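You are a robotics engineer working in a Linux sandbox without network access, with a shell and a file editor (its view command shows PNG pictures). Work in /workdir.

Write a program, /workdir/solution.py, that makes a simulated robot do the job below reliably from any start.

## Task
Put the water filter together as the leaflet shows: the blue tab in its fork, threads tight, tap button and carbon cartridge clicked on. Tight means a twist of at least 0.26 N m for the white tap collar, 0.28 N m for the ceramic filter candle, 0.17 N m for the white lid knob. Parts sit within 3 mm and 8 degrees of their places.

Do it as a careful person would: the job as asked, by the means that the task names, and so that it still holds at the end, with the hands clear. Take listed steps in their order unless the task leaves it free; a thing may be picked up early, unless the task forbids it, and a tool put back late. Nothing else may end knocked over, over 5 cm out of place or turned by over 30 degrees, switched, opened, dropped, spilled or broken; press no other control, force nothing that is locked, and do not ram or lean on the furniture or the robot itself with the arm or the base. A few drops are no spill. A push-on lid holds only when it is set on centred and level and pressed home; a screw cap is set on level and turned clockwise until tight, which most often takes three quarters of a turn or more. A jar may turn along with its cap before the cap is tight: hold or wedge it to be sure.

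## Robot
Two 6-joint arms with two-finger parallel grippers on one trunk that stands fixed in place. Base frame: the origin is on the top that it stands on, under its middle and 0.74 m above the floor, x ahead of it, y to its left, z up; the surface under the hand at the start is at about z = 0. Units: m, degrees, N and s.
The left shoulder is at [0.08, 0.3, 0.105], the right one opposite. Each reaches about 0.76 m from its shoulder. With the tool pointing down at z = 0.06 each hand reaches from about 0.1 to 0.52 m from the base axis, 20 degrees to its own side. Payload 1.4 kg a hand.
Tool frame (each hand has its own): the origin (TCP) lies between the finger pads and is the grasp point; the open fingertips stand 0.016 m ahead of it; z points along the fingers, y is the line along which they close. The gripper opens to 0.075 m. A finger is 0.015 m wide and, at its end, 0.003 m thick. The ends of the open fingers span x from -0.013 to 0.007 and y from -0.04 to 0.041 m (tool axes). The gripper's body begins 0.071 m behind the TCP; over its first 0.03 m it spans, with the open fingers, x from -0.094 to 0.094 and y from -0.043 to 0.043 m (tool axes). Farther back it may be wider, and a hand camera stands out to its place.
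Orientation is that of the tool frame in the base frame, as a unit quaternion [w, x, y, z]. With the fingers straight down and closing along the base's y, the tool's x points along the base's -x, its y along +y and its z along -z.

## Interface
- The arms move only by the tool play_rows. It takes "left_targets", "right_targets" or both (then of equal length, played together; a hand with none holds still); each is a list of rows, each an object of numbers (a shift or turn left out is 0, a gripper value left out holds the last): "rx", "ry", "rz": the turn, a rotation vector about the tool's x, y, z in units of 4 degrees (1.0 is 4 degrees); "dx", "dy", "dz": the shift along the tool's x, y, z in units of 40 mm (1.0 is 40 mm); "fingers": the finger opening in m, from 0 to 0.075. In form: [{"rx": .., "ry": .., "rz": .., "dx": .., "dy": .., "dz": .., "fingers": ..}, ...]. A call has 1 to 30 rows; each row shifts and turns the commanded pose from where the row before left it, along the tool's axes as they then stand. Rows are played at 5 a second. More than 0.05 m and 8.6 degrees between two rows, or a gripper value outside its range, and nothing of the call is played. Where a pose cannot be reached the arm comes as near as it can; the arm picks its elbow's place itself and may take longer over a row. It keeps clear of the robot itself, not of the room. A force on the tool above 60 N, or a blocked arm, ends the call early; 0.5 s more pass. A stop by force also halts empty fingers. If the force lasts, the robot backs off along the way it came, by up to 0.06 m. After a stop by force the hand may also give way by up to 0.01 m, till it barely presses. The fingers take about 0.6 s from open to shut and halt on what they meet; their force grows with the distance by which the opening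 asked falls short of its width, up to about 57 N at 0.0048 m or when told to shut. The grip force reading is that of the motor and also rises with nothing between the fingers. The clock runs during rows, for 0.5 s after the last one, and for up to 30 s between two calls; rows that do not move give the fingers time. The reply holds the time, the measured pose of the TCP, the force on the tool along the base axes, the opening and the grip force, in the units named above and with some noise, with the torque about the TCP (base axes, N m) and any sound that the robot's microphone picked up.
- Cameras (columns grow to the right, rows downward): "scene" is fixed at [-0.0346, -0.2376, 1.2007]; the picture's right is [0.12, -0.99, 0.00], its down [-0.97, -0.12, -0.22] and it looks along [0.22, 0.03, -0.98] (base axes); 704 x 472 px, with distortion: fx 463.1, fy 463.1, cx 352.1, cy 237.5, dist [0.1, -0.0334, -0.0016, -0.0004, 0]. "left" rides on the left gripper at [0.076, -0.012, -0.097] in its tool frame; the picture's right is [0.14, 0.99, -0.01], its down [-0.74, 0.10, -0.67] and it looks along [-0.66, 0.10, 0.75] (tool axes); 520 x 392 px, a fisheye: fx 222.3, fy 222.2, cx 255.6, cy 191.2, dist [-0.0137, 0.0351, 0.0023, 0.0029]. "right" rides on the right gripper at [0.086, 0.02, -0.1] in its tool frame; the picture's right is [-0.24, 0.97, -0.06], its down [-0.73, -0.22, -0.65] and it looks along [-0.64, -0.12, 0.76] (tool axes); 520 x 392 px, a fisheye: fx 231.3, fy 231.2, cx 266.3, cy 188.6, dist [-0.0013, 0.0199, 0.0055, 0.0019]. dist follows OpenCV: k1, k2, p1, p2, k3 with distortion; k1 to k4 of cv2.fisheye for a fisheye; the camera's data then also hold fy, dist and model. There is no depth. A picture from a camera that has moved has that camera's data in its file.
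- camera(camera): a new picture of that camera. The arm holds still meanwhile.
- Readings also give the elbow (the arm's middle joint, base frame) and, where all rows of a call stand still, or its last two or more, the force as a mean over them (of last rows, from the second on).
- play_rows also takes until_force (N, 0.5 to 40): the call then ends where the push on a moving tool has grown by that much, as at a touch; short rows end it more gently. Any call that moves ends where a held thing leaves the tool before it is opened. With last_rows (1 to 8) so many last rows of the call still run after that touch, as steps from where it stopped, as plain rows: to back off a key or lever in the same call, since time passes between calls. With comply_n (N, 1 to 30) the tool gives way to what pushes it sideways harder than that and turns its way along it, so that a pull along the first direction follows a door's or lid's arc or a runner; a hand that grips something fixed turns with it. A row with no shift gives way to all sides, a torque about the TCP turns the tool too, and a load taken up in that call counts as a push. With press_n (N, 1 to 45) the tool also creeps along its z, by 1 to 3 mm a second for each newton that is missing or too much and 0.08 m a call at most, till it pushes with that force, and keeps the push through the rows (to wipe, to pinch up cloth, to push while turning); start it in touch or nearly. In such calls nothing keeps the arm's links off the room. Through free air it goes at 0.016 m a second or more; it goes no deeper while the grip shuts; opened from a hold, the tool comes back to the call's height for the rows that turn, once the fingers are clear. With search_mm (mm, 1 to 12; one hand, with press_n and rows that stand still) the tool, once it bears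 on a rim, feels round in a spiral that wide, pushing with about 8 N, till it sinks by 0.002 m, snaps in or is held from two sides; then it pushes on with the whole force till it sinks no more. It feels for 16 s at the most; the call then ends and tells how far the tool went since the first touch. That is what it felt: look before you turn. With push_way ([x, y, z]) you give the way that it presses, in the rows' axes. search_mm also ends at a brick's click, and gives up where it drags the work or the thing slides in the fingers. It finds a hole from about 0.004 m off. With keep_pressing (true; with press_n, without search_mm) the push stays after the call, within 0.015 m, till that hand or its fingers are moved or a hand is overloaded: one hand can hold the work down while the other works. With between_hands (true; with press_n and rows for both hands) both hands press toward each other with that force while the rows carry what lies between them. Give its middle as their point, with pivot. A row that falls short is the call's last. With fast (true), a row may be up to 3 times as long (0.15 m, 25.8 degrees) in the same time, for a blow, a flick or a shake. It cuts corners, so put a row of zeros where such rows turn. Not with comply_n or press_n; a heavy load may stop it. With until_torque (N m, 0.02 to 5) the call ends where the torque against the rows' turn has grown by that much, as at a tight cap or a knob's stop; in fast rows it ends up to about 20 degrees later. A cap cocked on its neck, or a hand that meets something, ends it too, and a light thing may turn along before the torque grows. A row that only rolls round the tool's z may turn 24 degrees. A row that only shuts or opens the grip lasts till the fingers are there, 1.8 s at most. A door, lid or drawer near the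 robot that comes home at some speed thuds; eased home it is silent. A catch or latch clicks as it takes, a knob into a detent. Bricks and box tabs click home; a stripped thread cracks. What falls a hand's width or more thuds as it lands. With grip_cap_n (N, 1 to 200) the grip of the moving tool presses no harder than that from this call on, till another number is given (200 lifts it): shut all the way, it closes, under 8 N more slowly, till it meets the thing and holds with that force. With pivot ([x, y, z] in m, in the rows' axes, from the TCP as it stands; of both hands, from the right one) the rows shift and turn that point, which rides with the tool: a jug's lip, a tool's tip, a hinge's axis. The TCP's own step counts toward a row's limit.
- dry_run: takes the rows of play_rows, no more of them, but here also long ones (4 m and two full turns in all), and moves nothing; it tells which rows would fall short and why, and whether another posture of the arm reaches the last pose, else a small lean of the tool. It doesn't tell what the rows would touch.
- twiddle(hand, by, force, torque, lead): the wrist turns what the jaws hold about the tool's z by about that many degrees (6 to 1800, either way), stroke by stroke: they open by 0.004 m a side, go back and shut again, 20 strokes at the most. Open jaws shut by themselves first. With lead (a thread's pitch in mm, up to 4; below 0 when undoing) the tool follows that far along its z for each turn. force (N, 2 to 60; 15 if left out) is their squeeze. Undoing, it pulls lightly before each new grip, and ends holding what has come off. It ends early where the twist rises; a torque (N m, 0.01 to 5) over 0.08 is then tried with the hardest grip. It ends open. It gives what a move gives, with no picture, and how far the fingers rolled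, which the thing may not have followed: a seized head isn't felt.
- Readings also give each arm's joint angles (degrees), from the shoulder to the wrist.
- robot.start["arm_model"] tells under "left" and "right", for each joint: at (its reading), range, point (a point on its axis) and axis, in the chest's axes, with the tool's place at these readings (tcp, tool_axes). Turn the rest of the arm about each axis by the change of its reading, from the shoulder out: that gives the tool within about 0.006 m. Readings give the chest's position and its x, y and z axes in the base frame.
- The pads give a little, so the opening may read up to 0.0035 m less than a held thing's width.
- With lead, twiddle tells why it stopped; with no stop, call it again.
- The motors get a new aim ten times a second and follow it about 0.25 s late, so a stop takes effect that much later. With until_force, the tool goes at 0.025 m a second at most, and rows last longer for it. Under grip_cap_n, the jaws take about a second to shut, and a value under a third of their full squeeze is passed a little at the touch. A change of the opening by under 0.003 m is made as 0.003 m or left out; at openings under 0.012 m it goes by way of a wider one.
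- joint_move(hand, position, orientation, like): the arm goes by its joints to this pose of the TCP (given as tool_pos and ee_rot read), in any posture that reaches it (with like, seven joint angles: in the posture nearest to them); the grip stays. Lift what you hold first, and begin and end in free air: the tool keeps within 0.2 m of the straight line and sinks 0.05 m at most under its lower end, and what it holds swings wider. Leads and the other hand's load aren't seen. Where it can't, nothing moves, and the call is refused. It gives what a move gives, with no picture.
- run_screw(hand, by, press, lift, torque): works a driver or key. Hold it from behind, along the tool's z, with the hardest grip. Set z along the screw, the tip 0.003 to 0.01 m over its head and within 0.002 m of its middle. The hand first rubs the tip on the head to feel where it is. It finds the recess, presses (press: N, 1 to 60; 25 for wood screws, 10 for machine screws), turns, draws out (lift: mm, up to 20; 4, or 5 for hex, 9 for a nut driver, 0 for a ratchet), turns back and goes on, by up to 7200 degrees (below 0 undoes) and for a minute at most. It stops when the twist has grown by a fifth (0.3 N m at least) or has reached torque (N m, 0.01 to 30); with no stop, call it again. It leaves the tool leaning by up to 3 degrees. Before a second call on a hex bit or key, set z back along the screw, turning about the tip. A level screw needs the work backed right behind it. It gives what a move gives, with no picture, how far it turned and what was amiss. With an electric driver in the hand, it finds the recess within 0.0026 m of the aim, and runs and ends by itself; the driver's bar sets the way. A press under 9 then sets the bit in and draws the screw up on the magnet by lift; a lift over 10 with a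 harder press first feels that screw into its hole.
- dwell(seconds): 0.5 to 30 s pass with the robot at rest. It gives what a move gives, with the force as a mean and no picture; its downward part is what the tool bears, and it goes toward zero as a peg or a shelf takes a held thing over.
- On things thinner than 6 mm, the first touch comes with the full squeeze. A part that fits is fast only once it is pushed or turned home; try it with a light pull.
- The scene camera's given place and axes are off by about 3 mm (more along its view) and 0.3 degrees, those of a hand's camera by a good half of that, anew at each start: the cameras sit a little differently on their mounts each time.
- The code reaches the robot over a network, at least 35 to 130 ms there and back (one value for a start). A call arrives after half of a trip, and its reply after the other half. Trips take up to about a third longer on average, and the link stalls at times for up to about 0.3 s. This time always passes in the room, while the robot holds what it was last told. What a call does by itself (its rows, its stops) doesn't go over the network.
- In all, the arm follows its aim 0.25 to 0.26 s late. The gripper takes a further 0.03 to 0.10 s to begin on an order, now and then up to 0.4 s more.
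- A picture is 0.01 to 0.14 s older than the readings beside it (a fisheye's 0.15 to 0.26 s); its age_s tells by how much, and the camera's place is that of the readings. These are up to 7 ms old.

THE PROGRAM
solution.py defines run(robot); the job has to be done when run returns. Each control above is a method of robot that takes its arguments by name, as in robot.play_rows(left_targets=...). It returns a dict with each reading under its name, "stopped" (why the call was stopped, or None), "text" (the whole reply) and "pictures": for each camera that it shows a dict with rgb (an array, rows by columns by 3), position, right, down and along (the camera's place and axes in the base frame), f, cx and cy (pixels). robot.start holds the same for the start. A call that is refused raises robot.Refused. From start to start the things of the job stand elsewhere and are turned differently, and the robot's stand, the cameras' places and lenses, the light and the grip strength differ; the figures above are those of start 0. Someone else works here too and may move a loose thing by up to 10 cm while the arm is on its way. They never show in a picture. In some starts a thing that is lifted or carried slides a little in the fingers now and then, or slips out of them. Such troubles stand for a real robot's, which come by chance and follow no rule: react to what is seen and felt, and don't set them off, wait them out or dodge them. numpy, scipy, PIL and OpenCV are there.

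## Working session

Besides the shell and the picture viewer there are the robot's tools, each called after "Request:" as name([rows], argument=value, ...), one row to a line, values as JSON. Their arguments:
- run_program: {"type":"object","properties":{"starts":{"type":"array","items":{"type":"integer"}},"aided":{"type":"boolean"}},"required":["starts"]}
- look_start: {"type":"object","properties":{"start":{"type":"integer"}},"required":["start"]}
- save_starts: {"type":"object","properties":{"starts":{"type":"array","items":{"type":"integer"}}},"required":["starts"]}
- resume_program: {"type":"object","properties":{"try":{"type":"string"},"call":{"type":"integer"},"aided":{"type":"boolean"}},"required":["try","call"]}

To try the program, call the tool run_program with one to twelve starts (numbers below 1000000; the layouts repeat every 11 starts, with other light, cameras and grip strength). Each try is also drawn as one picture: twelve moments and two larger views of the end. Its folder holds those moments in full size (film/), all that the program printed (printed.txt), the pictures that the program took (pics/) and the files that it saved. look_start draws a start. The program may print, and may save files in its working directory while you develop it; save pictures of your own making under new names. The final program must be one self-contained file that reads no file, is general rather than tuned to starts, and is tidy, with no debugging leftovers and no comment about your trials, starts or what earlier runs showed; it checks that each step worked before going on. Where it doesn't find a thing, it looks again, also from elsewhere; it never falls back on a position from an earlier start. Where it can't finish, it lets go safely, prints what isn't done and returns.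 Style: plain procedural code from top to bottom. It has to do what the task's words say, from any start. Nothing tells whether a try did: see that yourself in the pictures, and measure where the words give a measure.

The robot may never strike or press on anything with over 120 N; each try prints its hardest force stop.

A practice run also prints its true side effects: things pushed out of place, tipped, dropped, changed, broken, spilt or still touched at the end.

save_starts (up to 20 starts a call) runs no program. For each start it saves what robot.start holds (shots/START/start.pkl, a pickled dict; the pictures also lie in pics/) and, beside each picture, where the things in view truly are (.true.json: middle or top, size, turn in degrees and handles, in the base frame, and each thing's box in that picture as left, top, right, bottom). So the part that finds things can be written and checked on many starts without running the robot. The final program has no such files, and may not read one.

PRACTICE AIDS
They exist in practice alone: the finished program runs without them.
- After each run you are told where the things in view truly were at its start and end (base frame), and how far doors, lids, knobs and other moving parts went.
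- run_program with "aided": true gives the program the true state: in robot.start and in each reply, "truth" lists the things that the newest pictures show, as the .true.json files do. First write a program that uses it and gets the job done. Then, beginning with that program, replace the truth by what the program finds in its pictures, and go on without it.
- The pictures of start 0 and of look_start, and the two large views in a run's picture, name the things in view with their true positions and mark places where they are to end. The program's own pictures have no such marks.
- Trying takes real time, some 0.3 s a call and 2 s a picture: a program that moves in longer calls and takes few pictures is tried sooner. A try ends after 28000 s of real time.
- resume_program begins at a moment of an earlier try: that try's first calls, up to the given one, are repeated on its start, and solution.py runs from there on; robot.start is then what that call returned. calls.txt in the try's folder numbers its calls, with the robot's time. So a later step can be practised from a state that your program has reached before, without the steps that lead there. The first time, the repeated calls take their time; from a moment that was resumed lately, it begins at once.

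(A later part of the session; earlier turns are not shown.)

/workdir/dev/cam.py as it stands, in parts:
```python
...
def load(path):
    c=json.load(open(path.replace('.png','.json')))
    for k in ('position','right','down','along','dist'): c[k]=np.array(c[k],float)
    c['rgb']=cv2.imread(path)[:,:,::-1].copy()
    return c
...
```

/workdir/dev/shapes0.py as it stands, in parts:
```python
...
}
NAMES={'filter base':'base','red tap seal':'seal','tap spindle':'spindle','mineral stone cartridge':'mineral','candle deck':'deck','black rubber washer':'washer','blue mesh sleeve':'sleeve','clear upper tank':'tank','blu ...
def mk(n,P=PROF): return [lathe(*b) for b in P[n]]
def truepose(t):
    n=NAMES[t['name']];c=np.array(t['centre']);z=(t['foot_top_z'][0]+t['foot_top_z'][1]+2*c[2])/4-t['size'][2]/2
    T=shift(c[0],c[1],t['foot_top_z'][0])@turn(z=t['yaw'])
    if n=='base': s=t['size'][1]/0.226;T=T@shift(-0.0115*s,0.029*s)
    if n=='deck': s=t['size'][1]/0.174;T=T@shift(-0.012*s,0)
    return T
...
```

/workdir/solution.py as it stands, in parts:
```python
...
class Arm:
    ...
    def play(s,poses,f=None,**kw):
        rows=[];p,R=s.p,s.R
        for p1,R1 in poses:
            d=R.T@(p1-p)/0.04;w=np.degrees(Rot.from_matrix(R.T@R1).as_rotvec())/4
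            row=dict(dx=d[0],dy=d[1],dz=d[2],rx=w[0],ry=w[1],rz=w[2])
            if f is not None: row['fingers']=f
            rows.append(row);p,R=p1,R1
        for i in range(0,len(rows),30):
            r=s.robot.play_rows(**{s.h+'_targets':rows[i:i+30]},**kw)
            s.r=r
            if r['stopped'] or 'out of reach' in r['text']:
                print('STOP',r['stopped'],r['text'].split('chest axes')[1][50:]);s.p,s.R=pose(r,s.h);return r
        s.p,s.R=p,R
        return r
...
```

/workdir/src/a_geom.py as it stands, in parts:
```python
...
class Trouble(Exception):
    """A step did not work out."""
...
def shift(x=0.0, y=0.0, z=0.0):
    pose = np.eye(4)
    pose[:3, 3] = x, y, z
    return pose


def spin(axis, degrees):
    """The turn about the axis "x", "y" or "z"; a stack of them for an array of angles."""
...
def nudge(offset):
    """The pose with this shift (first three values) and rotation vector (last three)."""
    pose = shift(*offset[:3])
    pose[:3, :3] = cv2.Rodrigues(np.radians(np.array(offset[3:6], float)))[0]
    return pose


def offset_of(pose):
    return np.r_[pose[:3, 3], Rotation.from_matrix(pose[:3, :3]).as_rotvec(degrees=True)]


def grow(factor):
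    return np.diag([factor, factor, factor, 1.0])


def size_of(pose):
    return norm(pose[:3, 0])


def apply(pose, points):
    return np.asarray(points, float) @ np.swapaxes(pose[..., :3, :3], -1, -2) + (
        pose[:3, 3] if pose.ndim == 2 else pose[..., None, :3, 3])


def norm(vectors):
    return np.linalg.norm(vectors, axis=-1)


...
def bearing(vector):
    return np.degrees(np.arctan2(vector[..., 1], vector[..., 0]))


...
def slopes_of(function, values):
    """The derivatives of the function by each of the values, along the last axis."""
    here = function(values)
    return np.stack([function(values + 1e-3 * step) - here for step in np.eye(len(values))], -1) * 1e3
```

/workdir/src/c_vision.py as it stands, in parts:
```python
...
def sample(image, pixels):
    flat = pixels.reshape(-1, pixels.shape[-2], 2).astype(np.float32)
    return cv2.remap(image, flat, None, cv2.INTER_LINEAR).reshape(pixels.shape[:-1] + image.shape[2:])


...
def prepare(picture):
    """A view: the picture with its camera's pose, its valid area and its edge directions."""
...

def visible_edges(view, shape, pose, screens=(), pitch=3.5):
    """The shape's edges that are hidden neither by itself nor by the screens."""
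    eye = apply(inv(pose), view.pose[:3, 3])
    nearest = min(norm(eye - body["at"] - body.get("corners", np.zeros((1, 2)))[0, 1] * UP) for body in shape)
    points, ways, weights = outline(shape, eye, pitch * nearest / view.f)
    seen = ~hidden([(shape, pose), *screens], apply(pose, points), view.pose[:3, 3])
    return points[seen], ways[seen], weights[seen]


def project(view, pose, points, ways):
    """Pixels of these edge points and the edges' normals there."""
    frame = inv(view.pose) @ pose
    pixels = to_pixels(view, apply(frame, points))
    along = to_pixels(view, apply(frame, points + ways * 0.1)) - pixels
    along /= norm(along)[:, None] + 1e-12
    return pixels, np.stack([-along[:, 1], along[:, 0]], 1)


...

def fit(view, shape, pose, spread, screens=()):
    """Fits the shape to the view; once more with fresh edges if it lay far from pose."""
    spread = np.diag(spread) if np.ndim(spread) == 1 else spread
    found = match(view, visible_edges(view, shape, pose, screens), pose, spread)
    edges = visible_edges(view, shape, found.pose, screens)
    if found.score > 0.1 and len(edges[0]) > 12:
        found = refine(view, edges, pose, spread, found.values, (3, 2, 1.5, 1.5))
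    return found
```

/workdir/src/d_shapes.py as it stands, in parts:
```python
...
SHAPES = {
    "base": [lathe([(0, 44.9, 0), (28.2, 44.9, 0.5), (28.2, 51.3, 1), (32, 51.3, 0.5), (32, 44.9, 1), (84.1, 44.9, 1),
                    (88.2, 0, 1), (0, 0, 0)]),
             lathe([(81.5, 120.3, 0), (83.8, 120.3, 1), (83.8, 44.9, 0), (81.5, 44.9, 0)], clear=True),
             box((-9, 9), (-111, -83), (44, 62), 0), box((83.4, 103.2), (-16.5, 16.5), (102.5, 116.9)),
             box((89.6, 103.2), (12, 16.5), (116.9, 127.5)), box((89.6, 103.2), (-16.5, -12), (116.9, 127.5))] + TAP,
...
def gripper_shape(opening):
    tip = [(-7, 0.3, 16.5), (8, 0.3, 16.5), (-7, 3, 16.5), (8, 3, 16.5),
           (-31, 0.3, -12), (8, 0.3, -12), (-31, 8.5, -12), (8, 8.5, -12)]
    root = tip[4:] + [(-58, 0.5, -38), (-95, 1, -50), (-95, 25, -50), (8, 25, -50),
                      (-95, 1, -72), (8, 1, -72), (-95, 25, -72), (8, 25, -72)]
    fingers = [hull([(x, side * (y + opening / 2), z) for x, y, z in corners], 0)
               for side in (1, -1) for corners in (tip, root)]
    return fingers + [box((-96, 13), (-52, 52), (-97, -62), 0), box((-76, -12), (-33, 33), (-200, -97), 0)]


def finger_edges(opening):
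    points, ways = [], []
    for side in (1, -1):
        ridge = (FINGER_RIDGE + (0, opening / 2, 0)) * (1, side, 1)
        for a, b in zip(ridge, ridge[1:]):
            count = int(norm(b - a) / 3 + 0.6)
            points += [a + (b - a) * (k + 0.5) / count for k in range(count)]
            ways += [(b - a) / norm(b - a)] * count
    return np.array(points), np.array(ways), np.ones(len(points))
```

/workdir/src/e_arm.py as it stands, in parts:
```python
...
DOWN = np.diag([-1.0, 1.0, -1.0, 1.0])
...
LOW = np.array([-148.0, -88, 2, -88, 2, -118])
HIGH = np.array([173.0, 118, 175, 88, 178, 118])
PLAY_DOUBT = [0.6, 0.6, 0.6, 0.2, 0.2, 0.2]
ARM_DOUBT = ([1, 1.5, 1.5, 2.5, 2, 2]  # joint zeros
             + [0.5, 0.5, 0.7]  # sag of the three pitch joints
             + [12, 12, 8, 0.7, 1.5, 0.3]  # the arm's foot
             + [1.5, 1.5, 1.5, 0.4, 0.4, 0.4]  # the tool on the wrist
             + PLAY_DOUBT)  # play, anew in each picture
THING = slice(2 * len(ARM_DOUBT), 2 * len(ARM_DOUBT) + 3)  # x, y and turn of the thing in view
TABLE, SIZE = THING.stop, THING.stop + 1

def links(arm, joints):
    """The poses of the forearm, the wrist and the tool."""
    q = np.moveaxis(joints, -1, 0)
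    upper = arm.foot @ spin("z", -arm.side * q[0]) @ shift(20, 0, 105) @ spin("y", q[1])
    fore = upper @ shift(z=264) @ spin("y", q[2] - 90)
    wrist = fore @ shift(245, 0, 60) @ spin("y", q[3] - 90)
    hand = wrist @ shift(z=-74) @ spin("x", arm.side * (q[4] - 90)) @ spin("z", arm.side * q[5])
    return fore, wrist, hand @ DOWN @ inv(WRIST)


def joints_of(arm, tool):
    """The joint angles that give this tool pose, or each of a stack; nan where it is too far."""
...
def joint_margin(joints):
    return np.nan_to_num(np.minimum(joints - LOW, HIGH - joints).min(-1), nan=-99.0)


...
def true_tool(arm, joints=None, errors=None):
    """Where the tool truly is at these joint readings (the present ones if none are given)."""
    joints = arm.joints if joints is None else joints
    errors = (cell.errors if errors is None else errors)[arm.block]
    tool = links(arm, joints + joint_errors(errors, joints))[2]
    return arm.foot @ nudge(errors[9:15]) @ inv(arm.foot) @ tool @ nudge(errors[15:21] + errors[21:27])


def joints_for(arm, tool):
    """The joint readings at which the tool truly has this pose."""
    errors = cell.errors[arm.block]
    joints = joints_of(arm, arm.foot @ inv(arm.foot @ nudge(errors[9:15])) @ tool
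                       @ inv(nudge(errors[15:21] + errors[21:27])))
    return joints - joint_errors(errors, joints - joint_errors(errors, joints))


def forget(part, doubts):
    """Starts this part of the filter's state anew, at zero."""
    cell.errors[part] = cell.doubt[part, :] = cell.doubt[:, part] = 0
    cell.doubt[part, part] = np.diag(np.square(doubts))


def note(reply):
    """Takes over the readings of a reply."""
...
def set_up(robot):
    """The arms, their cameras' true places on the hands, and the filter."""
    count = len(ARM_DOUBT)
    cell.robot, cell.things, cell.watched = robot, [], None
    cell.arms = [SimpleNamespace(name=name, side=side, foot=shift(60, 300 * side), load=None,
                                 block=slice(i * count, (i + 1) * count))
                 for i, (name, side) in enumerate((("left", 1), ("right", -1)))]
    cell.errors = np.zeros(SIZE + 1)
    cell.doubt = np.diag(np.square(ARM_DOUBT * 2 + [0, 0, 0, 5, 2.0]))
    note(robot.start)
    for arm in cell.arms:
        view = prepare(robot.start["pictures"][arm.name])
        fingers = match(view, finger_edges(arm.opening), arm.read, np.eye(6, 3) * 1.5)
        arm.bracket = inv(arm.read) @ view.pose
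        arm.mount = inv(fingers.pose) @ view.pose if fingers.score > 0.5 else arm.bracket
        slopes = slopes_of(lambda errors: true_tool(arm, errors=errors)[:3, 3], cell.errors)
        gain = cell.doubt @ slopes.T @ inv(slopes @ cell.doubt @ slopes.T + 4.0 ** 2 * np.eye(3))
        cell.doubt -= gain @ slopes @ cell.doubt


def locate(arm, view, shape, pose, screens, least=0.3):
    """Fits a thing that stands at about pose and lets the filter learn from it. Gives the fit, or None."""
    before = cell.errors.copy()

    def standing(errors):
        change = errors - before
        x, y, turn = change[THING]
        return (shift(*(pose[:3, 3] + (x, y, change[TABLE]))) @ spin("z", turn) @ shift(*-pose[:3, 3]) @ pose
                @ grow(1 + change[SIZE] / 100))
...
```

```bash
cd /workdir && cat > src/b_bodies.py <<'EOF'


# ---------------------------------------------------------------- shapes: lists of bodies

FAR = 60.0  # distances to a shape are known up to this


def lathe(profile, x=0.0, y=0.0, clear=False):
    """A body of revolution. profile: corners (radius, height, weight of that edge), clockwise from the top."""
    corners = np.array(profile, float)
    (radius, top), bottom = corners[:, :2].max(0), corners[:, 1].min()
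    grid = np.zeros((int((top - bottom + 2 * FAR) * 5) + 2, int((radius + FAR) * 5) + 2), np.uint8)
    cv2.fillPoly(grid, [np.round((corners[:, :2] + (0, FAR - bottom)) * 5).astype(np.int32)], 1)
    outside, within = (cv2.distanceTransform(mask, cv2.DIST_L2, 5) for mask in (1 - grid, grid))
    return {"corners": corners, "grid": (outside - np.maximum(within - 1, 0)) / 5, "pose": shift(x, y), "clear": clear,
            "low": np.array([-radius, -radius, bottom]), "high": np.array([radius, radius, top])}


def post(x, y, radius, top, bottom=0.0):
    return lathe([(0, top, 0), (radius, top, 1), (radius, bottom, 1), (0, bottom, 0)], x, y)


def hull(corners, weight=1.0):
    """A convex body with these corners; its sharp edges count with this weight."""
    corners = np.array(corners, float)
    body = ConvexHull(corners)
    lines = [corners[np.delete(face, k)] for i, face in enumerate(body.simplices)
             for k, j in enumerate(body.neighbors[i])
             if j > i and weight and body.equations[i, :3] @ body.equations[j, :3] < 0.9]
    return {"planes": np.unique(body.equations.round(5), axis=0), "lines": lines, "weight": weight,
            "pose": np.eye(4), "clear": False, "low": corners.min(0), "high": corners.max(0)}


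def box(xs, ys, zs, weight=1.0):
    return hull([(x, y, z) for x in xs for y in ys for z in zs], weight)


def placed(shape, pose):
    return [dict(body, pose=pose @ body["pose"]) for body in shape]


def distances(shape, points, most=FAR):
    """How far each point lies outside the shape, up to most."""
    flat = points.reshape(-1, 3)
    nearest = np.full(len(flat), most)
    for body in shape:
        size = size_of(body["pose"])
        middle = apply(body["pose"], (body["low"] + body["high"]) / 2)
        near = np.flatnonzero(np.abs(flat[:, 1] - middle[1]) < size * norm(body["high"] - body["low"]) / 2 + most)
        local = apply(inv(body["pose"]), flat[near])
        within = np.all((local > body["low"] - most) & (local < body["high"] + most), -1)
        near, local = near[within], local[within]
        if "planes" in body:
            found = (local @ body["planes"][:, :3].T + body["planes"][:, 3]).max(1)
        else:
            column = np.minimum(np.hypot(local[:, 0], local[:, 1]), body["high"][0] + FAR) * 5 + 0.5
            found = body["grid"][((local[:, 2] - body["low"][2] + FAR) * 5 + 0.5).astype(int), column.astype(int)]
        nearest[near] = np.minimum(nearest[near], found * size)
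    return nearest.reshape(points.shape[:-1])


def body_outline(body, eye, spacing):
    """Pieces of a body's edges and flanks as seen from eye: each its points, directions and weight."""
    lines = [(a, b, body["weight"]) for a, b in body.get("lines", [])]
    corners = body.get("corners", np.zeros((0, 3)))
    facing = np.arctan2(eye[1], eye[0])
    for (r, z, weight), (r2, z2, _) in zip(corners, np.roll(corners, -1, 0)):
        if r > 0 and weight > 0:
            count = int(np.clip(2 * np.pi * r / spacing, 10, 120))
            a = facing + np.arange(count) * 2 * np.pi / count
            yield (np.stack([r * np.cos(a), r * np.sin(a), z + 0 * a], 1),
                   np.stack([-np.sin(a), np.cos(a), 0 * a], 1), weight)
        if z - z2 > 0.5 and max(r, r2) > 0:
            cosine = (r + (r2 - r) * (eye[2] - z) / (z2 - z)) / max(np.hypot(*eye[:2]), 1e-6)
            for a in (facing + np.arccos(cosine) * side for side in (1, -1) if abs(cosine) < 1):
                out = np.array([np.cos(a), np.sin(a), 0.0])
                lines.append((r * out + z * UP, r2 * out + z2 * UP, 1.0))
    for a, b, weight in lines:
        count = int(norm(b - a) / spacing + 0.3)
        yield (a + (np.arange(count)[:, None] + 0.5) / max(count, 1) * (b - a),
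               np.tile((b - a) / norm(b - a), (count, 1)), weight)


def outline(shape, eye, pitch):
    """Points on the shape's edges and flanks, pitch apart as seen from eye, with directions and weights."""
    points, ways, weights = [], [], []
    for body in shape:
        local = apply(inv(body["pose"]), eye)
        for piece, way, weight in body_outline(body, local, pitch * norm(local - (body["low"] + body["high"]) / 2)):
            points.append(apply(body["pose"], piece))
            ways.append(way @ body["pose"][:3, :3].T)
            weights.append(np.full(len(piece), float(weight)))
    return np.concatenate(points), np.concatenate(ways), np.concatenate(weights)


def hidden(screen, points, eye, length=330):
    """Which points the screen, a shape, hides from eye."""
    length = min(norm(points - eye).max(initial=0) - 25, length)
    steps = np.r_[0.7, 1.3, np.arange(2.0, 30.0, 1.4), np.arange(30.0, length, 3.0)]
    rays = (eye - points) / norm(eye - points)[:, None]
    along = points[:, None] + rays[:, None] * steps[:, None]
    return (distances([body for body in screen if not body["clear"]], along, 0.0) < -0.15).any(1)
EOF
python3 - <<'EOF'
import re
p='/workdir/src/c_vision.py';s=open(p).read()
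a=s.index('def visible_edges');b=s.index('def project')
s=s[:a]+'''def visible_edges(view, shape, pose, screen):
    """The shape's edges that are hidden neither by itself nor by the screen."""
    points, ways, weights = outline(shape, apply(inv(pose), view.pose[:3, 3]), 3.5 / view.f)
    seen = ~hidden(placed(shape, pose) + screen, apply(pose, points), view.pose[:3, 3])
    return points[seen], ways[seen], weights[seen]


'''+s[b:]
s=s.replace('def fit(view, shape, pose, spread, screens=()):','def fit(view, shape, pose, spread, screen):').replace(', screens)',', screen)')
open(p,'w').write(s)
p='/workdir/src/e_arm.py';s=open(p).read()
s=s[:s.index('def locate')].rstrip()+'\n'
s=s.replace('''THING = slice(2 * len(ARM_DOUBT), 2 * len(ARM_DOUBT) + 3)  # x, y and turn of the thing in view
TABLE, SIZE = THING.stop, THING.stop + 1''','''THING = slice(2 * len(ARM_DOUBT), 2 * len(ARM_DOUBT) + 3)  # x, y and turn of the thing in view
LOOKS, TABLE, SIZE = range(THING.stop, THING.stop + 3)  # its apparent size, the table's height, all things' size''')
s=s.replace('[0, 0, 0, 5, 2.0]','[0, 0, 0, 0, 5, 2.0]')
s=s.replace('''    """The poses of the forearm, the wrist and the tool."""''','''    """The poses of the upper arm, the forearm, the wrist and the tool."""''').replace('return fore, wrist, hand @','return upper, fore, wrist, hand @').replace('joints))[2]','joints))[3]')
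open(p,'w').write(s)
p='/workdir/src/d_shapes.py';s=open(p).read()
s=s.replace('''    return fingers + [box((-96, 13), (-52, 52), (-97, -62), 0), box((-76, -12), (-33, 33), (-200, -97), 0)]''','''    return fingers + [box((-96, 13), (-52, 52), (-97, -62), 0), box((-76, -12), (-33, 33), (-200, -97), 0)]


def gripper_balls(opening, camera):
    """Balls (x, y, z, radius) that outline the hand."""
    balls = []
    for z in (15, 10, 4, -3, -11, -20, -29, -39, -50, -62):
        back, thick = np.interp(z, (-50, -39, 0, 15), (-94, -53, -18, -5)), np.interp(z, (-50, -12, 15), (25, 7, 3))
        for x in np.linspace(back, 7, int((7 - back) / (6 - z / 7)) + 2):
            balls += [(x, side * (opening / 2 + y), z, 0) for side in (1, -1) for y in (0, thick)[x not in (back, 7):]]
    balls += [(x, y, -80, 19) for x in (-79, -54, -29, -4) for y in (-35, -12, 12, 35)]
    balls += [(-44, 0, z, 33) for z in (-115, -140, -165)]
    return np.array(balls + [(x, camera[1], -105, 10) for x in (15, 35, 55)] + [(*camera + (7, 0, -8), 24)])''')
open(p,'w').write(s)
EOF
cat > src/f_motion.py <<'EOF'


# ---------------------------------------------------------------- keeping clear and moving

ROOM = 22.0  # more clearance than this counts no further
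UPPER_ARM, FOREARM = [box((-35, 35), (-40, 40), (-30, 300), 0)], [box((-35, 275), (-40, 40), (-30, 100), 0)]
WRIST_LINK = [box((-40, 35), (-35, 35), (-110, 0), 0)]
ARM_BALLS = [np.array([(x, 0, 60, 33) for x in (90, 130, 170, 210, 245)]), np.array([(0, 0, -40, 33)])]
STAND = [post(0, 0, 52, 35, -10), box((-24, 24), (-24, 24), (0, 700))] + [
    body for y in (300, -300) for body in (post(60, y, 42, 150, -10), box((22, 98), (y - 102, y + 102), (-10, 18)))]


def arm_shape(arm):
    tool = true_tool(arm)
    parts = [placed(shape, pose) for shape, pose in zip((UPPER_ARM, FOREARM, WRIST_LINK), links(arm, arm.joints))]
    camera = box(*(arm.mount[:3, 3, None] + ((-65, 25), (-18, 18), (-25, 12))), 0)
    return sum(parts, placed(gripper_shape(arm.opening) + [camera], tool))


def other(arm):
    return cell.arms[arm.side > 0]


def obstacles(*without):
    """Everything on the table as one shape."""
    standing = [thing for thing in cell.things if not any(thing is it for it in without)
                and not any(thing is arm.load for arm in cell.arms)]
    return sum((placed(thing.shape, thing.pose) for thing in standing), STAND + cell.clutter)


def clearance(arm, joints, opening, around, carried=None):
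    """For each set of joint angles, how near the arm and the points it carries come to the shape around."""
    tools = true_tool(arm, joints)
    groups = [(tools, gripper_balls(opening, arm.mount[:3, 3])), *zip(links(arm, joints)[1:3], ARM_BALLS)]
    if carried is not None:
        groups.append((tools, np.c_[carried, np.zeros(len(carried))]))
    points = np.concatenate([apply(poses, balls[:, :3]) for poses, balls in groups], 1)
    radii = np.concatenate([balls[:, 3] for _, balls in groups])
    over_table = points[..., 2] - cell.errors[TABLE] + 10 * (radii == 0)
    return np.minimum((np.minimum(distances(around, points), over_table) - radii).min(1), ROOM)


def skin(shape):
    """Points that outline a shape for keeping it clear of others."""
    spacing = max(8.0, shape[0]["high"][0] / 4)
    points = np.concatenate([outline(shape, np.array(eye), spacing / 1e4)[0] for eye in ((1e4, 0, 0), (0, 1e4, 0))])
    return points[np.unique(np.round(points / spacing * 1.5), axis=0, return_index=True)[1]]


def play(arm, rows, **options):
    """Plays the rows. Tells whether a force or torque ended them early."""
    for first in range(0, len(rows), 30):
        note(cell.robot.play_rows(**{arm.name + "_targets": rows[first:first + 30]}, **options))
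        if "out of reach" in cell.reply["text"]:
            raise Trouble(f"the {arm.name} arm does not reach there")
        if cell.reply["stopped"]:
            return True
    return False


def rows_through(arm, joints):
    """Rows that take the tool from where it is read through the poses of these joint readings."""
    if joint_margin(joints).min() < -1:
        raise Trouble(f"the {arm.name} arm does not reach there")
    poses, rows = [arm.read, *links(arm, joints)[3]], []
    for a, b in zip(poses, poses[1:]):
        step = offset_of(inv(a) @ b)
        count = int(max(norm(step[:3]) / 45, norm(step[3:]) / 8)) + 1
        for k in range(count):
            part = offset_of(inv(nudge(step * k / count)) @ nudge(step * (k + 1) / count))
            rows.append(dict(zip(("dx", "dy", "dz", "rx", "ry", "rz"), (part / (40, 40, 40, 4, 4, 4)).tolist())))
    return rows


def line(start, goal, stride):
    """Poses on the straight way to goal, at most stride apart."""
    step = offset_of(inv(start) @ goal)
    count = int(max(norm(step[:3]) / stride, norm(step[3:]) / min(stride / 2, 6))) + 1
    return np.array([start @ nudge(step * k / count) for k in range(1, count + 1)])


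def move(arm, goal, stride=15.0, rest=1, **options):
    """Moves the tool straight to goal, then rests for so many rows."""
    rows = rows_through(arm, joints_for(arm, line(true_tool(arm), goal, stride)))
    return play(arm, rows + [{"dx": 0.0}] * rest, **options)


def settle(arm, goal, within=0.5):
    """Moves to goal and corrects what the soft joints fell short by."""
    for _ in range(3):
        error = offset_of(inv(true_tool(arm)) @ goal)
        if norm(error[:3]) < within and norm(error[3:]) < 1:
            return
        move(arm, goal)


def rise(arm, height, stride=15.0):
    """Straight up by this height, or as far as the arm gets."""
    joints = joints_for(arm, line(true_tool(arm), shift(z=height) @ true_tool(arm), stride))
    joints = joints[np.cumprod(joint_margin(joints) > 0.5) > 0]
    if len(joints):
        play(arm, rows_through(arm, joints))


def set_fingers(arm, opening, rows=4, **options):
    play(arm, [{"fingers": float(np.clip(opening, 0, 75)) / 1000}] * rows, **options)


def way_to(arm, goal):
    """Joint readings along a free way to the goal's, by way of up to two points above its ends."""
    around = obstacles() + arm_shape(other(arm))
    carried = apply(arm.load.hold, skin(arm.load.shape)) if arm.load else None
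    ends = np.array([arm.joints, goal])
    end_points, end_gaps = true_tool(arm, ends)[:, :3, 3], clearance(arm, ends, arm.opening, around, carried)

    def leg(a, b):
        return np.linspace(a, b, int(np.abs(b - a) @ (1, 1, 0.7, 0.5, 0.4, 0.3) / 4) + 2)[1:]

    def spare(a, b):
        joints = leg(a, b)
        away = norm(true_tool(arm, joints)[:, None, :3, 3] - end_points)
        wanted = np.minimum((end_gaps - 2 + 0.15 * away).min(1), ROOM - 2)
        return (clearance(arm, joints, arm.opening, around, carried) - wanted).min()

    rng, near = np.random.default_rng(0), [[end] for end in ends]
    tried = {}
    for scatter in (0, 0.4, 0.7, 1.0, 1.3, 1.3):
        for end, points in zip(ends, near):
            raised = end + scatter * rng.normal((0, -22, -8, 0, 0, 0), (8, 14, 18, 18, 8, 20), (6, 6))
            points += [q for q in np.clip(raised, LOW + 3, HIGH - 3) if scatter and spare(end, q) > 0]
        pairs = [(i, j) for i in range(len(near[0])) for j in range(len(near[1])) if (i, j) not in tried]
        pairs.sort(key=lambda p: norm(np.diff([ends[0], near[0][p[0]], near[1][p[1]], ends[1]], axis=0)).sum())
        for i, j in pairs[:14]:
            tried[i, j] = spare(near[0][i], near[1][j])
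            if tried[i, j] > 0:
                corners = [ends[0], near[0][i], near[1][j], ends[1]]
                return np.concatenate([leg(a, b) for a, b in zip(corners, corners[1:])])
    raise Trouble(f"no free way for the {arm.name} arm")


def travel(arm, goal):
    """Takes the tool through free air to the goal pose."""
    joints = joints_for(arm, goal)
    if joint_margin(joints) < 0:
        raise Trouble(f"the {arm.name} arm does not reach there")
    if play(arm, rows_through(arm, way_to(arm, joints)) + [{"dx": 0.0}] * 2):
        raise Trouble(f"the {arm.name} arm was stopped on its way")


def tool_at(point, heading, tilt):
    """The tool pose at a point, with level jaws; the fingers lean from straight down toward the heading."""
    return shift(*point) @ spin("z", heading) @ spin("y", -tilt) @ DOWN


def park(arm):
    """Takes the arm high and to its own side."""
    goal = arm.foot @ spin("z", 55 * arm.side) @ tool_at((290, 0, 260), 0, 40)
    if norm(true_tool(arm)[:3, 3] - goal[:3, 3]) > 30:
        travel(arm, goal)
EOF
cat > src/g_look.py <<'EOF'


# ---------------------------------------------------------------- looking with a hand's camera

def snap(arm):
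    """A view from the hand's camera, placed where the filter expects it."""
    view = prepare(cell.robot.camera(camera=arm.name)["pictures"][arm.name])
    view.arm, view.joints = arm, joints_of(arm, view.pose @ inv(arm.bracket))
    forget(slice(arm.block.stop - 6, arm.block.stop), PLAY_DOUBT)
    view.pose = true_tool(arm, view.joints) @ arm.mount
    return view


def screen_for(view, thing):
    """What may hide the thing from the view: the hands, their loads and the other things."""
    arm, tool = view.arm, view.pose @ inv(view.arm.mount)
    screen = placed(gripper_shape(arm.opening), tool) + arm_shape(other(arm))
    for it in cell.things:
        holders = [hand for hand in cell.arms if hand.load is it]
        pose = (tool if holders[0] is arm else true_tool(holders[0])) @ it.hold if holders else it.pose
        if it is not thing and norm(pose[:3, 3] - tool[:3, 3]) < 400:
            screen += placed(it.shape, pose)
    return screen


def watch(thing, doubt):
    """Makes the thing the one in view, its place known only to within doubt."""
    cell.watched = thing
    forget(THING, [doubt, doubt, doubt * (3 if thing.lying else 0.6)])


def locate(view, thing, least=0.3):
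    """Fits a thing that rests on the table, and lets the filter learn from it. Gives the fit, or None."""
    if cell.watched is not thing:
        watch(thing, 8)
    forget(slice(LOOKS, LOOKS + 1), [20 / thing.shape[0]["high"][0]])
    arm, before, pose = view.arm, cell.errors.copy(), thing.pose

    def standing(errors):
        change = errors - before
        x, y, turn = change[THING]
        return (shift(*(pose[:3, 3] + (x, y, change[TABLE]))) @ spin("z", turn) @ shift(*-pose[:3, 3]) @ pose
                @ grow(1 + change[SIZE] / 100))

    def seen(camera, where):
        return grow(1 / size_of(where)) @ inv(camera) @ where

    def expected(errors):
        return seen(true_tool(arm, view.joints, errors) @ arm.mount, standing(errors) @ grow(1 + errors[LOOKS] / 100))

    back = inv(expected(before))
    slopes = slopes_of(lambda errors: offset_of(back @ expected(errors)), before)
    spread = np.linalg.cholesky(slopes @ cell.doubt @ slopes.T)
    found = fit(view, thing.shape, pose, spread, screen_for(view, thing))
    if found.score < least or norm(found.values) > 5.5:
        return None
    gain = cell.doubt @ slopes.T @ inv(spread.T)
    measured = offset_of(back @ seen(view.pose, found.pose))
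    for _ in range(3):
        cell.errors = cell.errors + gain @ np.linalg.solve(spread, measured - offset_of(back @ expected(cell.errors)))
    cell.doubt = cell.doubt - gain @ (np.eye(6) - found.doubt) @ gain.T
    view.pose = true_tool(arm, view.joints) @ arm.mount
    change = cell.errors - before
    for it in cell.things:
        it.pose = shift(z=change[TABLE]) @ it.pose @ grow(1 + change[SIZE] / 100)
        it.hold = it.hold @ grow(1 + change[SIZE] / 100)
    thing.pose = standing(cell.errors)
    return found


def check_hold(view, doubt=1.0, least=0.3):
    """Fits the hand's load and notes how it sits in the fingers. Gives the fit, or None."""
    arm, thing = view.arm, view.arm.load
    tool = view.pose @ inv(arm.mount)
    axes, grip = thing.hold[:3, :3].T / size_of(thing.hold), apply(inv(thing.hold), (0, 0, 6))
    turns = axes * (1.0, 2.5 * doubt, 1.0)
    spread = np.block([[axes * (1.5 * doubt, 0.7, 1.5 * doubt), np.cross(grip, np.radians(turns.T)).T],
                       [np.zeros((3, 3)), turns]])
    found = fit(view, thing.shape, tool @ thing.hold, spread, screen_for(view, thing))
    if found.score < least:
        return None
    thing.hold = inv(tool) @ found.pose
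    return found


def new_thing(kind, pose, lying=False):
    thing = SimpleNamespace(kind=kind, shape=SHAPES[kind], pose=pose, lying=lying, hold=np.eye(4))
    cell.things.append(thing)
    return thing


def calibrate(arm, base):
    """Looks at the base from several sides, so that the filter knows the arm's errors there."""
    for swing, tilt, back, side in ((0, 35, 50, 0), (30, 20, 70, 50), (-35, 45, 40, -50), (0, 50, 130, 0), (0, 25, 20, 0)):
        heading = bearing(base.pose[:3, 3] - arm.foot[:3, 3]) + swing * arm.side
        point = apply(shift(*base.pose[:3, 3]) @ spin("z", heading), (-back, side * arm.side, 185))
        goals = [tool_at(point, heading, tilt + more) for more in (0, 10, 20, 30)]
        goals = [goal for goal in goals if joint_margin(joints_for(arm, goal)) > 4]
        if goals:
            travel(arm, goals[0])
            locate(snap(arm), base)
EOF
cat > dev/hooks.py <<'EOF'


# ================================================================ DEV HOOKS
import pickle,json,sys,time
np.set_printoptions(precision=1,suppress=True,linewidth=200)
NAMES={'filter base':'base','red tap seal':'seal','tap spindle':'spindle','mineral stone cartridge':'mineral','candle deck':'deck','black rubber washer':'washer','blue mesh sleeve':'sleeve','clear upper tank':'tank','blue filter lid':'lid','white tap collar':'collar','blue tap button':'button','black carbon cartridge':'carbon','ceramic filter candle':'candle','white lid knob':'knob'}
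DEV=SimpleNamespace(crops=[],tags=[],n=0,truth=[],fits=[],calls=0,t0=time.time())
def P(*a):
    print(f"[{DEV.calls}|{cell.reply.get('time_s',0):.0f}]",*[round(x,2) if isinstance(x,(float,np.floating)) else x for x in a])
def dev_crop(v,items,size=300,margin=12):
    px=[project(v,Q,e[0],e[1])[0] for Q,e in items if len(e[0])] or [np.zeros((1,2))];al=np.concatenate(px);al=al[sample(v.valid,al[None])[0]>0]
    if len(al)<3: al=np.array([[0,0],v.valid.shape[::-1]])
    c=(al.max(0)+al.min(0))/2;r=(al.max(0)-al.min(0)).max()/2+margin;z=size/2/r
    M=np.array([[-z,0,z*c[0]+size/2],[0,-z,z*c[1]+size/2]]) if v.model=='fisheye' else np.array([[z,0,-z*c[0]+size/2],[0,z,-z*c[1]+size/2]])
    im=cv2.warpAffine(np.clip(v.rgb*190,0,255).astype(np.uint8),M,(size,size),flags=cv2.INTER_CUBIC)
    for p in px:
        for u in p@M[:,:2].T+M[:,2]: cv2.circle(im,tuple(np.round(np.clip(u,-999,999)*8).astype(int).tolist()),6,(255,0,0),-1,cv2.LINE_AA,3)
    return im
_fit=fit
def fit(view,shape,pose,spread,screen):
    f=_fit(view,shape,pose,spread,screen)
    if view.model=='fisheye':
        who=sys._getframe(1).f_code.co_name
        im=dev_crop(view,[(f.pose,visible_edges(view,shape,f.pose,screen))])
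        cv2.putText(im,f"{len(DEV.crops)} c{DEV.calls} {who[:8]} {f.score:.2f} v{norm(f.values):.1f}",(2,12),0,0.42,(255,255,0),1)
        DEV.crops.append(im)
    return f
def dev_save():
    for k in range(0,len(DEV.crops),20):
        ims=DEV.crops[k:k+20];W=np.zeros((300*((len(ims)+4)//5),1500,3),np.uint8)
        for i,im in enumerate(ims): W[i//5*300:i//5*300+300,i%5*300:i%5*300+300]=im
        cv2.imwrite(f'fits{k//20:02d}.jpg',W[:,:,::-1],[cv2.IMWRITE_JPEG_QUALITY,88])
class Spy:
    def __init__(s,r): s.r=r;s.start=r.start;s.Refused=r.Refused;DEV.truth=r.start.get('truth',[])
    def __getattr__(s,k):
        def call(**kw):
            DEV.calls+=1;out=getattr(s.r,k)(**kw)
            if out.get('truth'): DEV.truth=out['truth']
            if 'chest axes' in out['text']:
                extra=out['text'].split('chest axes')[1].split('\n',1)
                if len(extra)>1 or out['stopped']: P('  >>',out['stopped'],'|',extra[1].replace('\n',' ')[:330] if len(extra)>1 else '')
            return out
        return call
def truth(kind):
    return [(np.array(t['centre'])*1000,t['tilt'],t['yaw'],t['foot_top_z']) for t in DEV.truth if NAMES.get(t['name'])==kind]
def things_from_truth(T):
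    b=[t for t in T if t['name']=='filter base'][0];s=b['size'][1]/0.226;cell.errors[TABLE]=b['foot_top_z'][0]*1000
    for t in T:
        k=NAMES.get(t['name'])
        if k in(None,'candle'): continue
        Q=shift(t['centre'][0]*1000,t['centre'][1]*1000,cell.errors[TABLE])@spin('z',t['yaw'])@grow(s)@{'base':shift(-8,26),'deck':shift(-12,0)}.get(k,np.eye(4))
        new_thing(k,Q)
    cell.clutter=[]
def the(kind): return [t for t in cell.things if t.kind==kind][0]
def keep(name='state.pkl'):
    pickle.dump({k:v for k,v in vars(cell).items() if k not in('robot','reply')},open(f'{name}','wb'));P('KEPT',name)
def restore(robot,path):
    vars(cell).update(pickle.load(open(path,'rb')));cell.robot=robot;note(robot.start)
def run(robot):
    try: experiment(Spy(robot))
    finally:
        dev_save();print('real',round(time.time()-DEV.t0),'cpu',round(time.process_time()))
EOF
cat > dev/mk.sh <<'EOF'
#!/bin/bash
# mk.sh experiment.py : dev build
cd /workdir && cat src/*.py dev/hooks.py "$1" > solution.py && python3 -m py_compile solution.py && echo built
EOF
chmod +x dev/mk.sh; mkdir -p exp; cat > exp/e1.py <<'EOF'
def experiment(robot):
    set_up(robot);things_from_truth(robot.start['truth']);base=the('base')
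    watch(base,4)
    for arm in cell.arms: park(arm)
    for arm in cell.arms:
        calibrate(arm,base);park(arm);P(arm.name,base.pose[:3,3],size_of(base.pose)*100,cell.errors[arm.block],np.sqrt(np.diag(cell.doubt))[[TABLE,SIZE]]*10)
    keep()
    arm=cell.arms[0]
    # table touch, stiffness
    G=tool_at((200,150,cell.errors[TABLE]+15+12),-30,0)
    travel(arm,shift(z=30)@G);settle(arm,G)
    for k in range(3):
        r=robot.dwell(seconds=0.7);note(r);P('rest',offset_of(inv(G)@true_tool(arm)),arm.force)
    for k in range(12):
        play(arm,[{'dz':2/40},{'dz':0},{'dz':0},{'dz':0}]);P('step',2*k+2,true_tool(arm)[:3,3]-G[:3,3],arm.force)
    for k in range(8):
        play(arm,[{'dz':-2/40},{'dz':0},{'dz':0},{'dz':0}]);P('back',22-2*k,true_tool(arm)[:3,3]-G[:3,3],arm.force)
    settle(arm,G)
    for uf in (2,4,8):
        st=move(arm,shift(z=-20)@G,stride=2,rest=0,until_force=uf);P('until',uf,st,true_tool(arm)[:3,3]-G[:3,3],arm.force)
        r=robot.dwell(seconds=1);note(r);P('rest',true_tool(arm)[:3,3]-G[:3,3],arm.force)
        settle(arm,G);P('up',true_tool(arm)[:3,3]-G[:3,3],arm.force)
    settle(arm,shift(z=-8)@G)
    for pn in (3,3,8,15):
        play(arm,[{'dz':0}]*10,press_n=pn);P('press',pn,true_tool(arm)[:3,3]-G[:3,3],arm.force)
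        r=robot.dwell(seconds=1);note(r);P('rest',true_tool(arm)[:3,3]-G[:3,3],arm.force)
    rise(arm,50)
EOF
dev/mk.sh exp/e1.py
```

```text
built
```

Request:
run_program(starts=[6], aided=true)

```text
start 6: the program ran to its end; ended at 186 s after 85 calls; force stops 0; side effects: none; picture: runs/009_start6/film.png
truly, at the start (base frame, m): filter base middle [0.341, -0.016, 0.061], turned -78.0 degrees; red tap seal middle [0.172, -0.004, 0.001], turned -61.0 degrees; tap spindle middle [0.271, 0.136, 0.028], turned -157.0 degrees; mineral stone cartridge middle [0.338, 0.214, 0.018], turned -98.0 degrees; candle deck middle [0.508, 0.499, 0.021], turned -87.0 degrees; black rubber washer middle [0.202, 0.152, 0.001], turned -155.0 degrees; blue mesh sleeve middle [0.308, 0.333, 0.032], turned -130.0 degrees; black rubber washer middle [0.263, -0.179, 0.001], turned 176.0 degrees; blue mesh sleeve middle [0.369, -0.424, 0.032], turned 19.0 degrees; black rubber washer middle [0.207, -0.149, 0.001], turned -65.0 degrees; blue mesh sleeve middle [0.205, -0.398, 0.032], turned 137.0 degrees; clear upper tank middle [0.486, 0.231, 0.055], turned 175.0 degrees; blue filter lid middle [0.454, -0.236, 0.022], turned -30.0 degrees; white tap collar middle [0.354, 0.283, 0.009], turned -110.0 degrees; blue tap button middle [0.152, 0.076, 0.008], turned -144.0 degrees; black carbon cartridge middle [0.146, 0.404, 0.013], turned -171.0 degrees
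truly, at the end (base frame, m): filter base middle [0.341, -0.016, 0.061], turned -78.0 degrees; red tap seal middle [0.172, -0.004, 0.001], turned -61.0 degrees; tap spindle middle [0.271, 0.136, 0.028], turned -157.0 degrees; mineral stone cartridge middle [0.338, 0.214, 0.018], turned -98.0 degrees; candle deck middle [0.508, 0.499, 0.021], turned -87.0 degrees; black rubber washer middle [0.202, 0.152, 0.001], turned -155.0 degrees; blue mesh sleeve middle [0.308, 0.333, 0.032], turned -130.0 degrees; black rubber washer middle [0.263, -0.179, 0.001], turned 176.0 degrees; blue mesh sleeve middle [0.369, -0.424, 0.032], turned 19.0 degrees; black rubber washer middle [0.207, -0.149, 0.001], turned -65.0 degrees; blue mesh sleeve middle [0.205, -0.398, 0.032], turned 137.0 degrees; clear upper tank middle [0.486, 0.231, 0.055], turned 175.0 degrees; blue filter lid middle [0.454, -0.236, 0.022], turned -30.0 degrees; white tap collar middle [0.354, 0.283, 0.009], turned -110.0 degrees; blue tap button middle [0.152, 0.076, 0.008], turned -144.0 degrees; ceramic filter candle middle [0.501, -0.052, 0.017], turned -142.0 degrees
 20 [ -0.3  -0.3 -15. ] [ 1.5 -1.4 18.3]
[48|129] step 22 [ -0.8   0.5 -15.7] [ 1.7 -0.3 24. ]
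[49|131] step 24 [ -2.1   1.7 -16.8] [ 1.6 -0.8 26. ]
[50|132] back 22 [ -0.9   0.7 -15.8] [ 2.2 -0.8 23.2]
[51|134] back 20 [ -0.   -0.1 -15.2] [ 1.5 -3.6 19.4]
[52|135] back 18 [ -0.   -0.4 -15. ] [-0.6 -0.6 12.7]
[53|136] back 16 [ -0.   -0.2 -14.4] [ 0.3 -1.4  7.1]
[54|138] back 14 [  0.1  -0.1 -14.1] [-0.2 -0.2  2.3]
[55|139] back 12 [  0.4  -0.6 -12.4] [-0.9  0.6 -1. ]
[56|141] back 10 [  0.3  -0.4 -11.2] [ 0.   0.  -1.2]
[57|142] back 8 [ 0.6 -0.6 -8.4] [-0.3 -0.2 -0.8]
[61|145]   >> stopped in row 10 (left hand): the force on the tool changed by as much as was asked; the commanded pose now lies on the row's line, as far along as the tool got | stopped in row 10 (left hand): the force on the tool changed by as much as was asked; the commanded pose now lies on the row's line, as far along as the tool got
[61|148] until 2 True [ -0.7   0.2 -14.1] [ 0.7 -0.8  2.3]
[62|149] rest [ -0.7   0.2 -14.1] [ 0.9 -0.8  2.4]
[65|152] up [ 0.5 -0.4  0.9] [ 0.4 -1.6 -0.2]
[66|152]   >> stopped in row 10 (left hand): the force on the tool changed by as much as was asked; the commanded pose now lies on the row's line, as far along as the tool got | stopped in row 10 (left hand): the force on the tool changed by as much as was asked; the commanded pose now lies on the row's line, as far along as the tool got
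[66|155] until 4 True [ -0.3  -0.2 -14.2] [ 0.3 -0.5  2.3]
[67|157] rest [ -0.3  -0.2 -14.2] [ 0.9 -0.3  2.1]
[70|160] up [ 0.5  0.5 -0.3] [-1.2  0.9  0.2]
[71|160]   >> stopped in row 10 (left hand): the force on the tool changed by as much as was asked; the commanded pose now lies on the row's line, as far along as the tool got | stopped in row 10 (left hand): the force on the tool changed by as much as was asked; the commanded pose now lies on the row's line, as far along as the tool got
[71|162] until 8 True [ -0.4  -0.  -14.1] [-0.1 -0.1  2.7]
[72|164] rest [ -0.4  -0.1 -14.1] [ 0.4 -0.8  2.8]
[73|165] up [ 0.2 -0.1 -0.3] [ 0.2 -0.2 -1.2]
[77|170] press 3 [ -0.8   0.4 -14.4] [-0.  -0.   2.1]
[78|172] rest [ -0.8   0.4 -14.4] [ 1.7 -0.6  6.9]
[79|174] press 3 [ -0.4   0.8 -14.2] [ 1.3 -1.7  4.6]
[80|176] rest [ -0.4   0.8 -14.2] [ 1.3 -2.   4.5]
[81|179] press 8 [ -0.9   0.4 -14.5] [ 1.6 -1.3  9. ]
[82|180] rest [ -0.9   0.4 -14.5] [ 1.4 -1.1  8.7]
[83|183] press 15 [ -0.6   0.9 -14.8] [ 1.8 -3.  15. ]
[84|184] rest [ -0.6   0.9 -14.8] [ 1.5 -2.8 15.1]
real 99 cpu 4
```

```bash
cd /workdir && head -22 runs/009_start6/printed.txt; head -12 runs/009_start6/calls.txt; ls runs/009_start6
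```

```text
[17|58] left [364.4  -3.8   0.1] 96.65 [-0.  -0.3  0.8 -0.6 -0.6  3.3  0.1  0.1  0.1  1.4  4.6 -1.8  0.1 -0.6  0.  -0.4 -0.3  0.1  0.1 -0.1 -0.1 -0.1  0.1  0.   0.   0.  -0.1] [34.3  8.2]
[30|98] right [364.1  -3.2   0.4] 96.39 [ 0.5  0.3  0.8  0.7  1.4 -0.1  0.1  0.1  0.5  7.  -0.2 -0.1 -0.3 -0.8  0.   0.3 -0.1 -0.1 -0.1 -0.1  0.  -0.  -0.4 -0.   0.   0.   0. ] [27.7  6.1]
[30|98] KEPT state.pkl
[35|111] rest [ 0.2  0.1  0.3  0.   0.1 -0.1] [-0.6  0.8 -0. ]
[36|113] rest [ 0.2  0.1  0.3  0.   0.1 -0.1] [-0.7  1.1 -0. ]
[37|114] rest [ 0.2  0.1  0.3  0.   0.1 -0.1] [-0.5  1.   0.1]
[38|115] step 2 [ 0.2 -0.4 -1.8] [0.3 0.1 1. ]
[39|117] step 4 [ 0.5 -0.9 -3.3] [-0.2  0.4  0.8]
[40|118] step 6 [ 0.1 -1.2 -5.5] [0.1 0.5 0.7]
[41|120] step 8 [ 0.4 -0.6 -6.9] [0.  0.2 0.9]
[42|121] step 10 [ 0.6 -0.4 -9.4] [-0.3 -0.   0.9]
[43|122] step 12 [  0.7  -0.3 -10.8] [-0.3 -0.1  0.5]
[44|124] step 14 [  0.4  -0.2 -13.5] [-0.1 -0.   0.8]
[45|125] step 16 [  0.3  -0.2 -14.3] [ 0.3 -0.5  4.7]
[46|126] step 18 [  0.1  -0.3 -14.8] [ 0.4 -0.5 14.2]
[47|128] step 20 [ -0.3  -0.3 -15. ] [ 1.5 -1.4 18.3]
[48|129] step 22 [ -0.8   0.5 -15.7] [ 1.7 -0.3 24. ]
[49|131] step 24 [ -2.1   1.7 -16.8] [ 1.6 -0.8 26. ]
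[50|132] back 22 [ -0.9   0.7 -15.8] [ 2.2 -0.8 23.2]
[51|134] back 20 [ -0.   -0.1 -15.2] [ 1.5 -3.6 19.4]
[52|135] back 18 [ -0.   -0.4 -15. ] [-0.6 -0.6 12.7]
[53|136] back 16 [ -0.   -0.2 -14.4] [ 0.3 -1.4  7.1]
1 6.8 s play_rows
2 8.4 s play_rows
3 15.0 s play_rows
4 16.6 s play_rows
5 23.2 s play_rows
6 25.0 s play_rows
7 25.1 s camera
8 29.3 s play_rows
9 29.4 s camera
10 35.5 s play_rows
11 35.6 s camera
12 40.9 s play_rows
calls.txt
film
film.png
fits00.jpg
pics
printed.txt
solution.py
state.pkl
```

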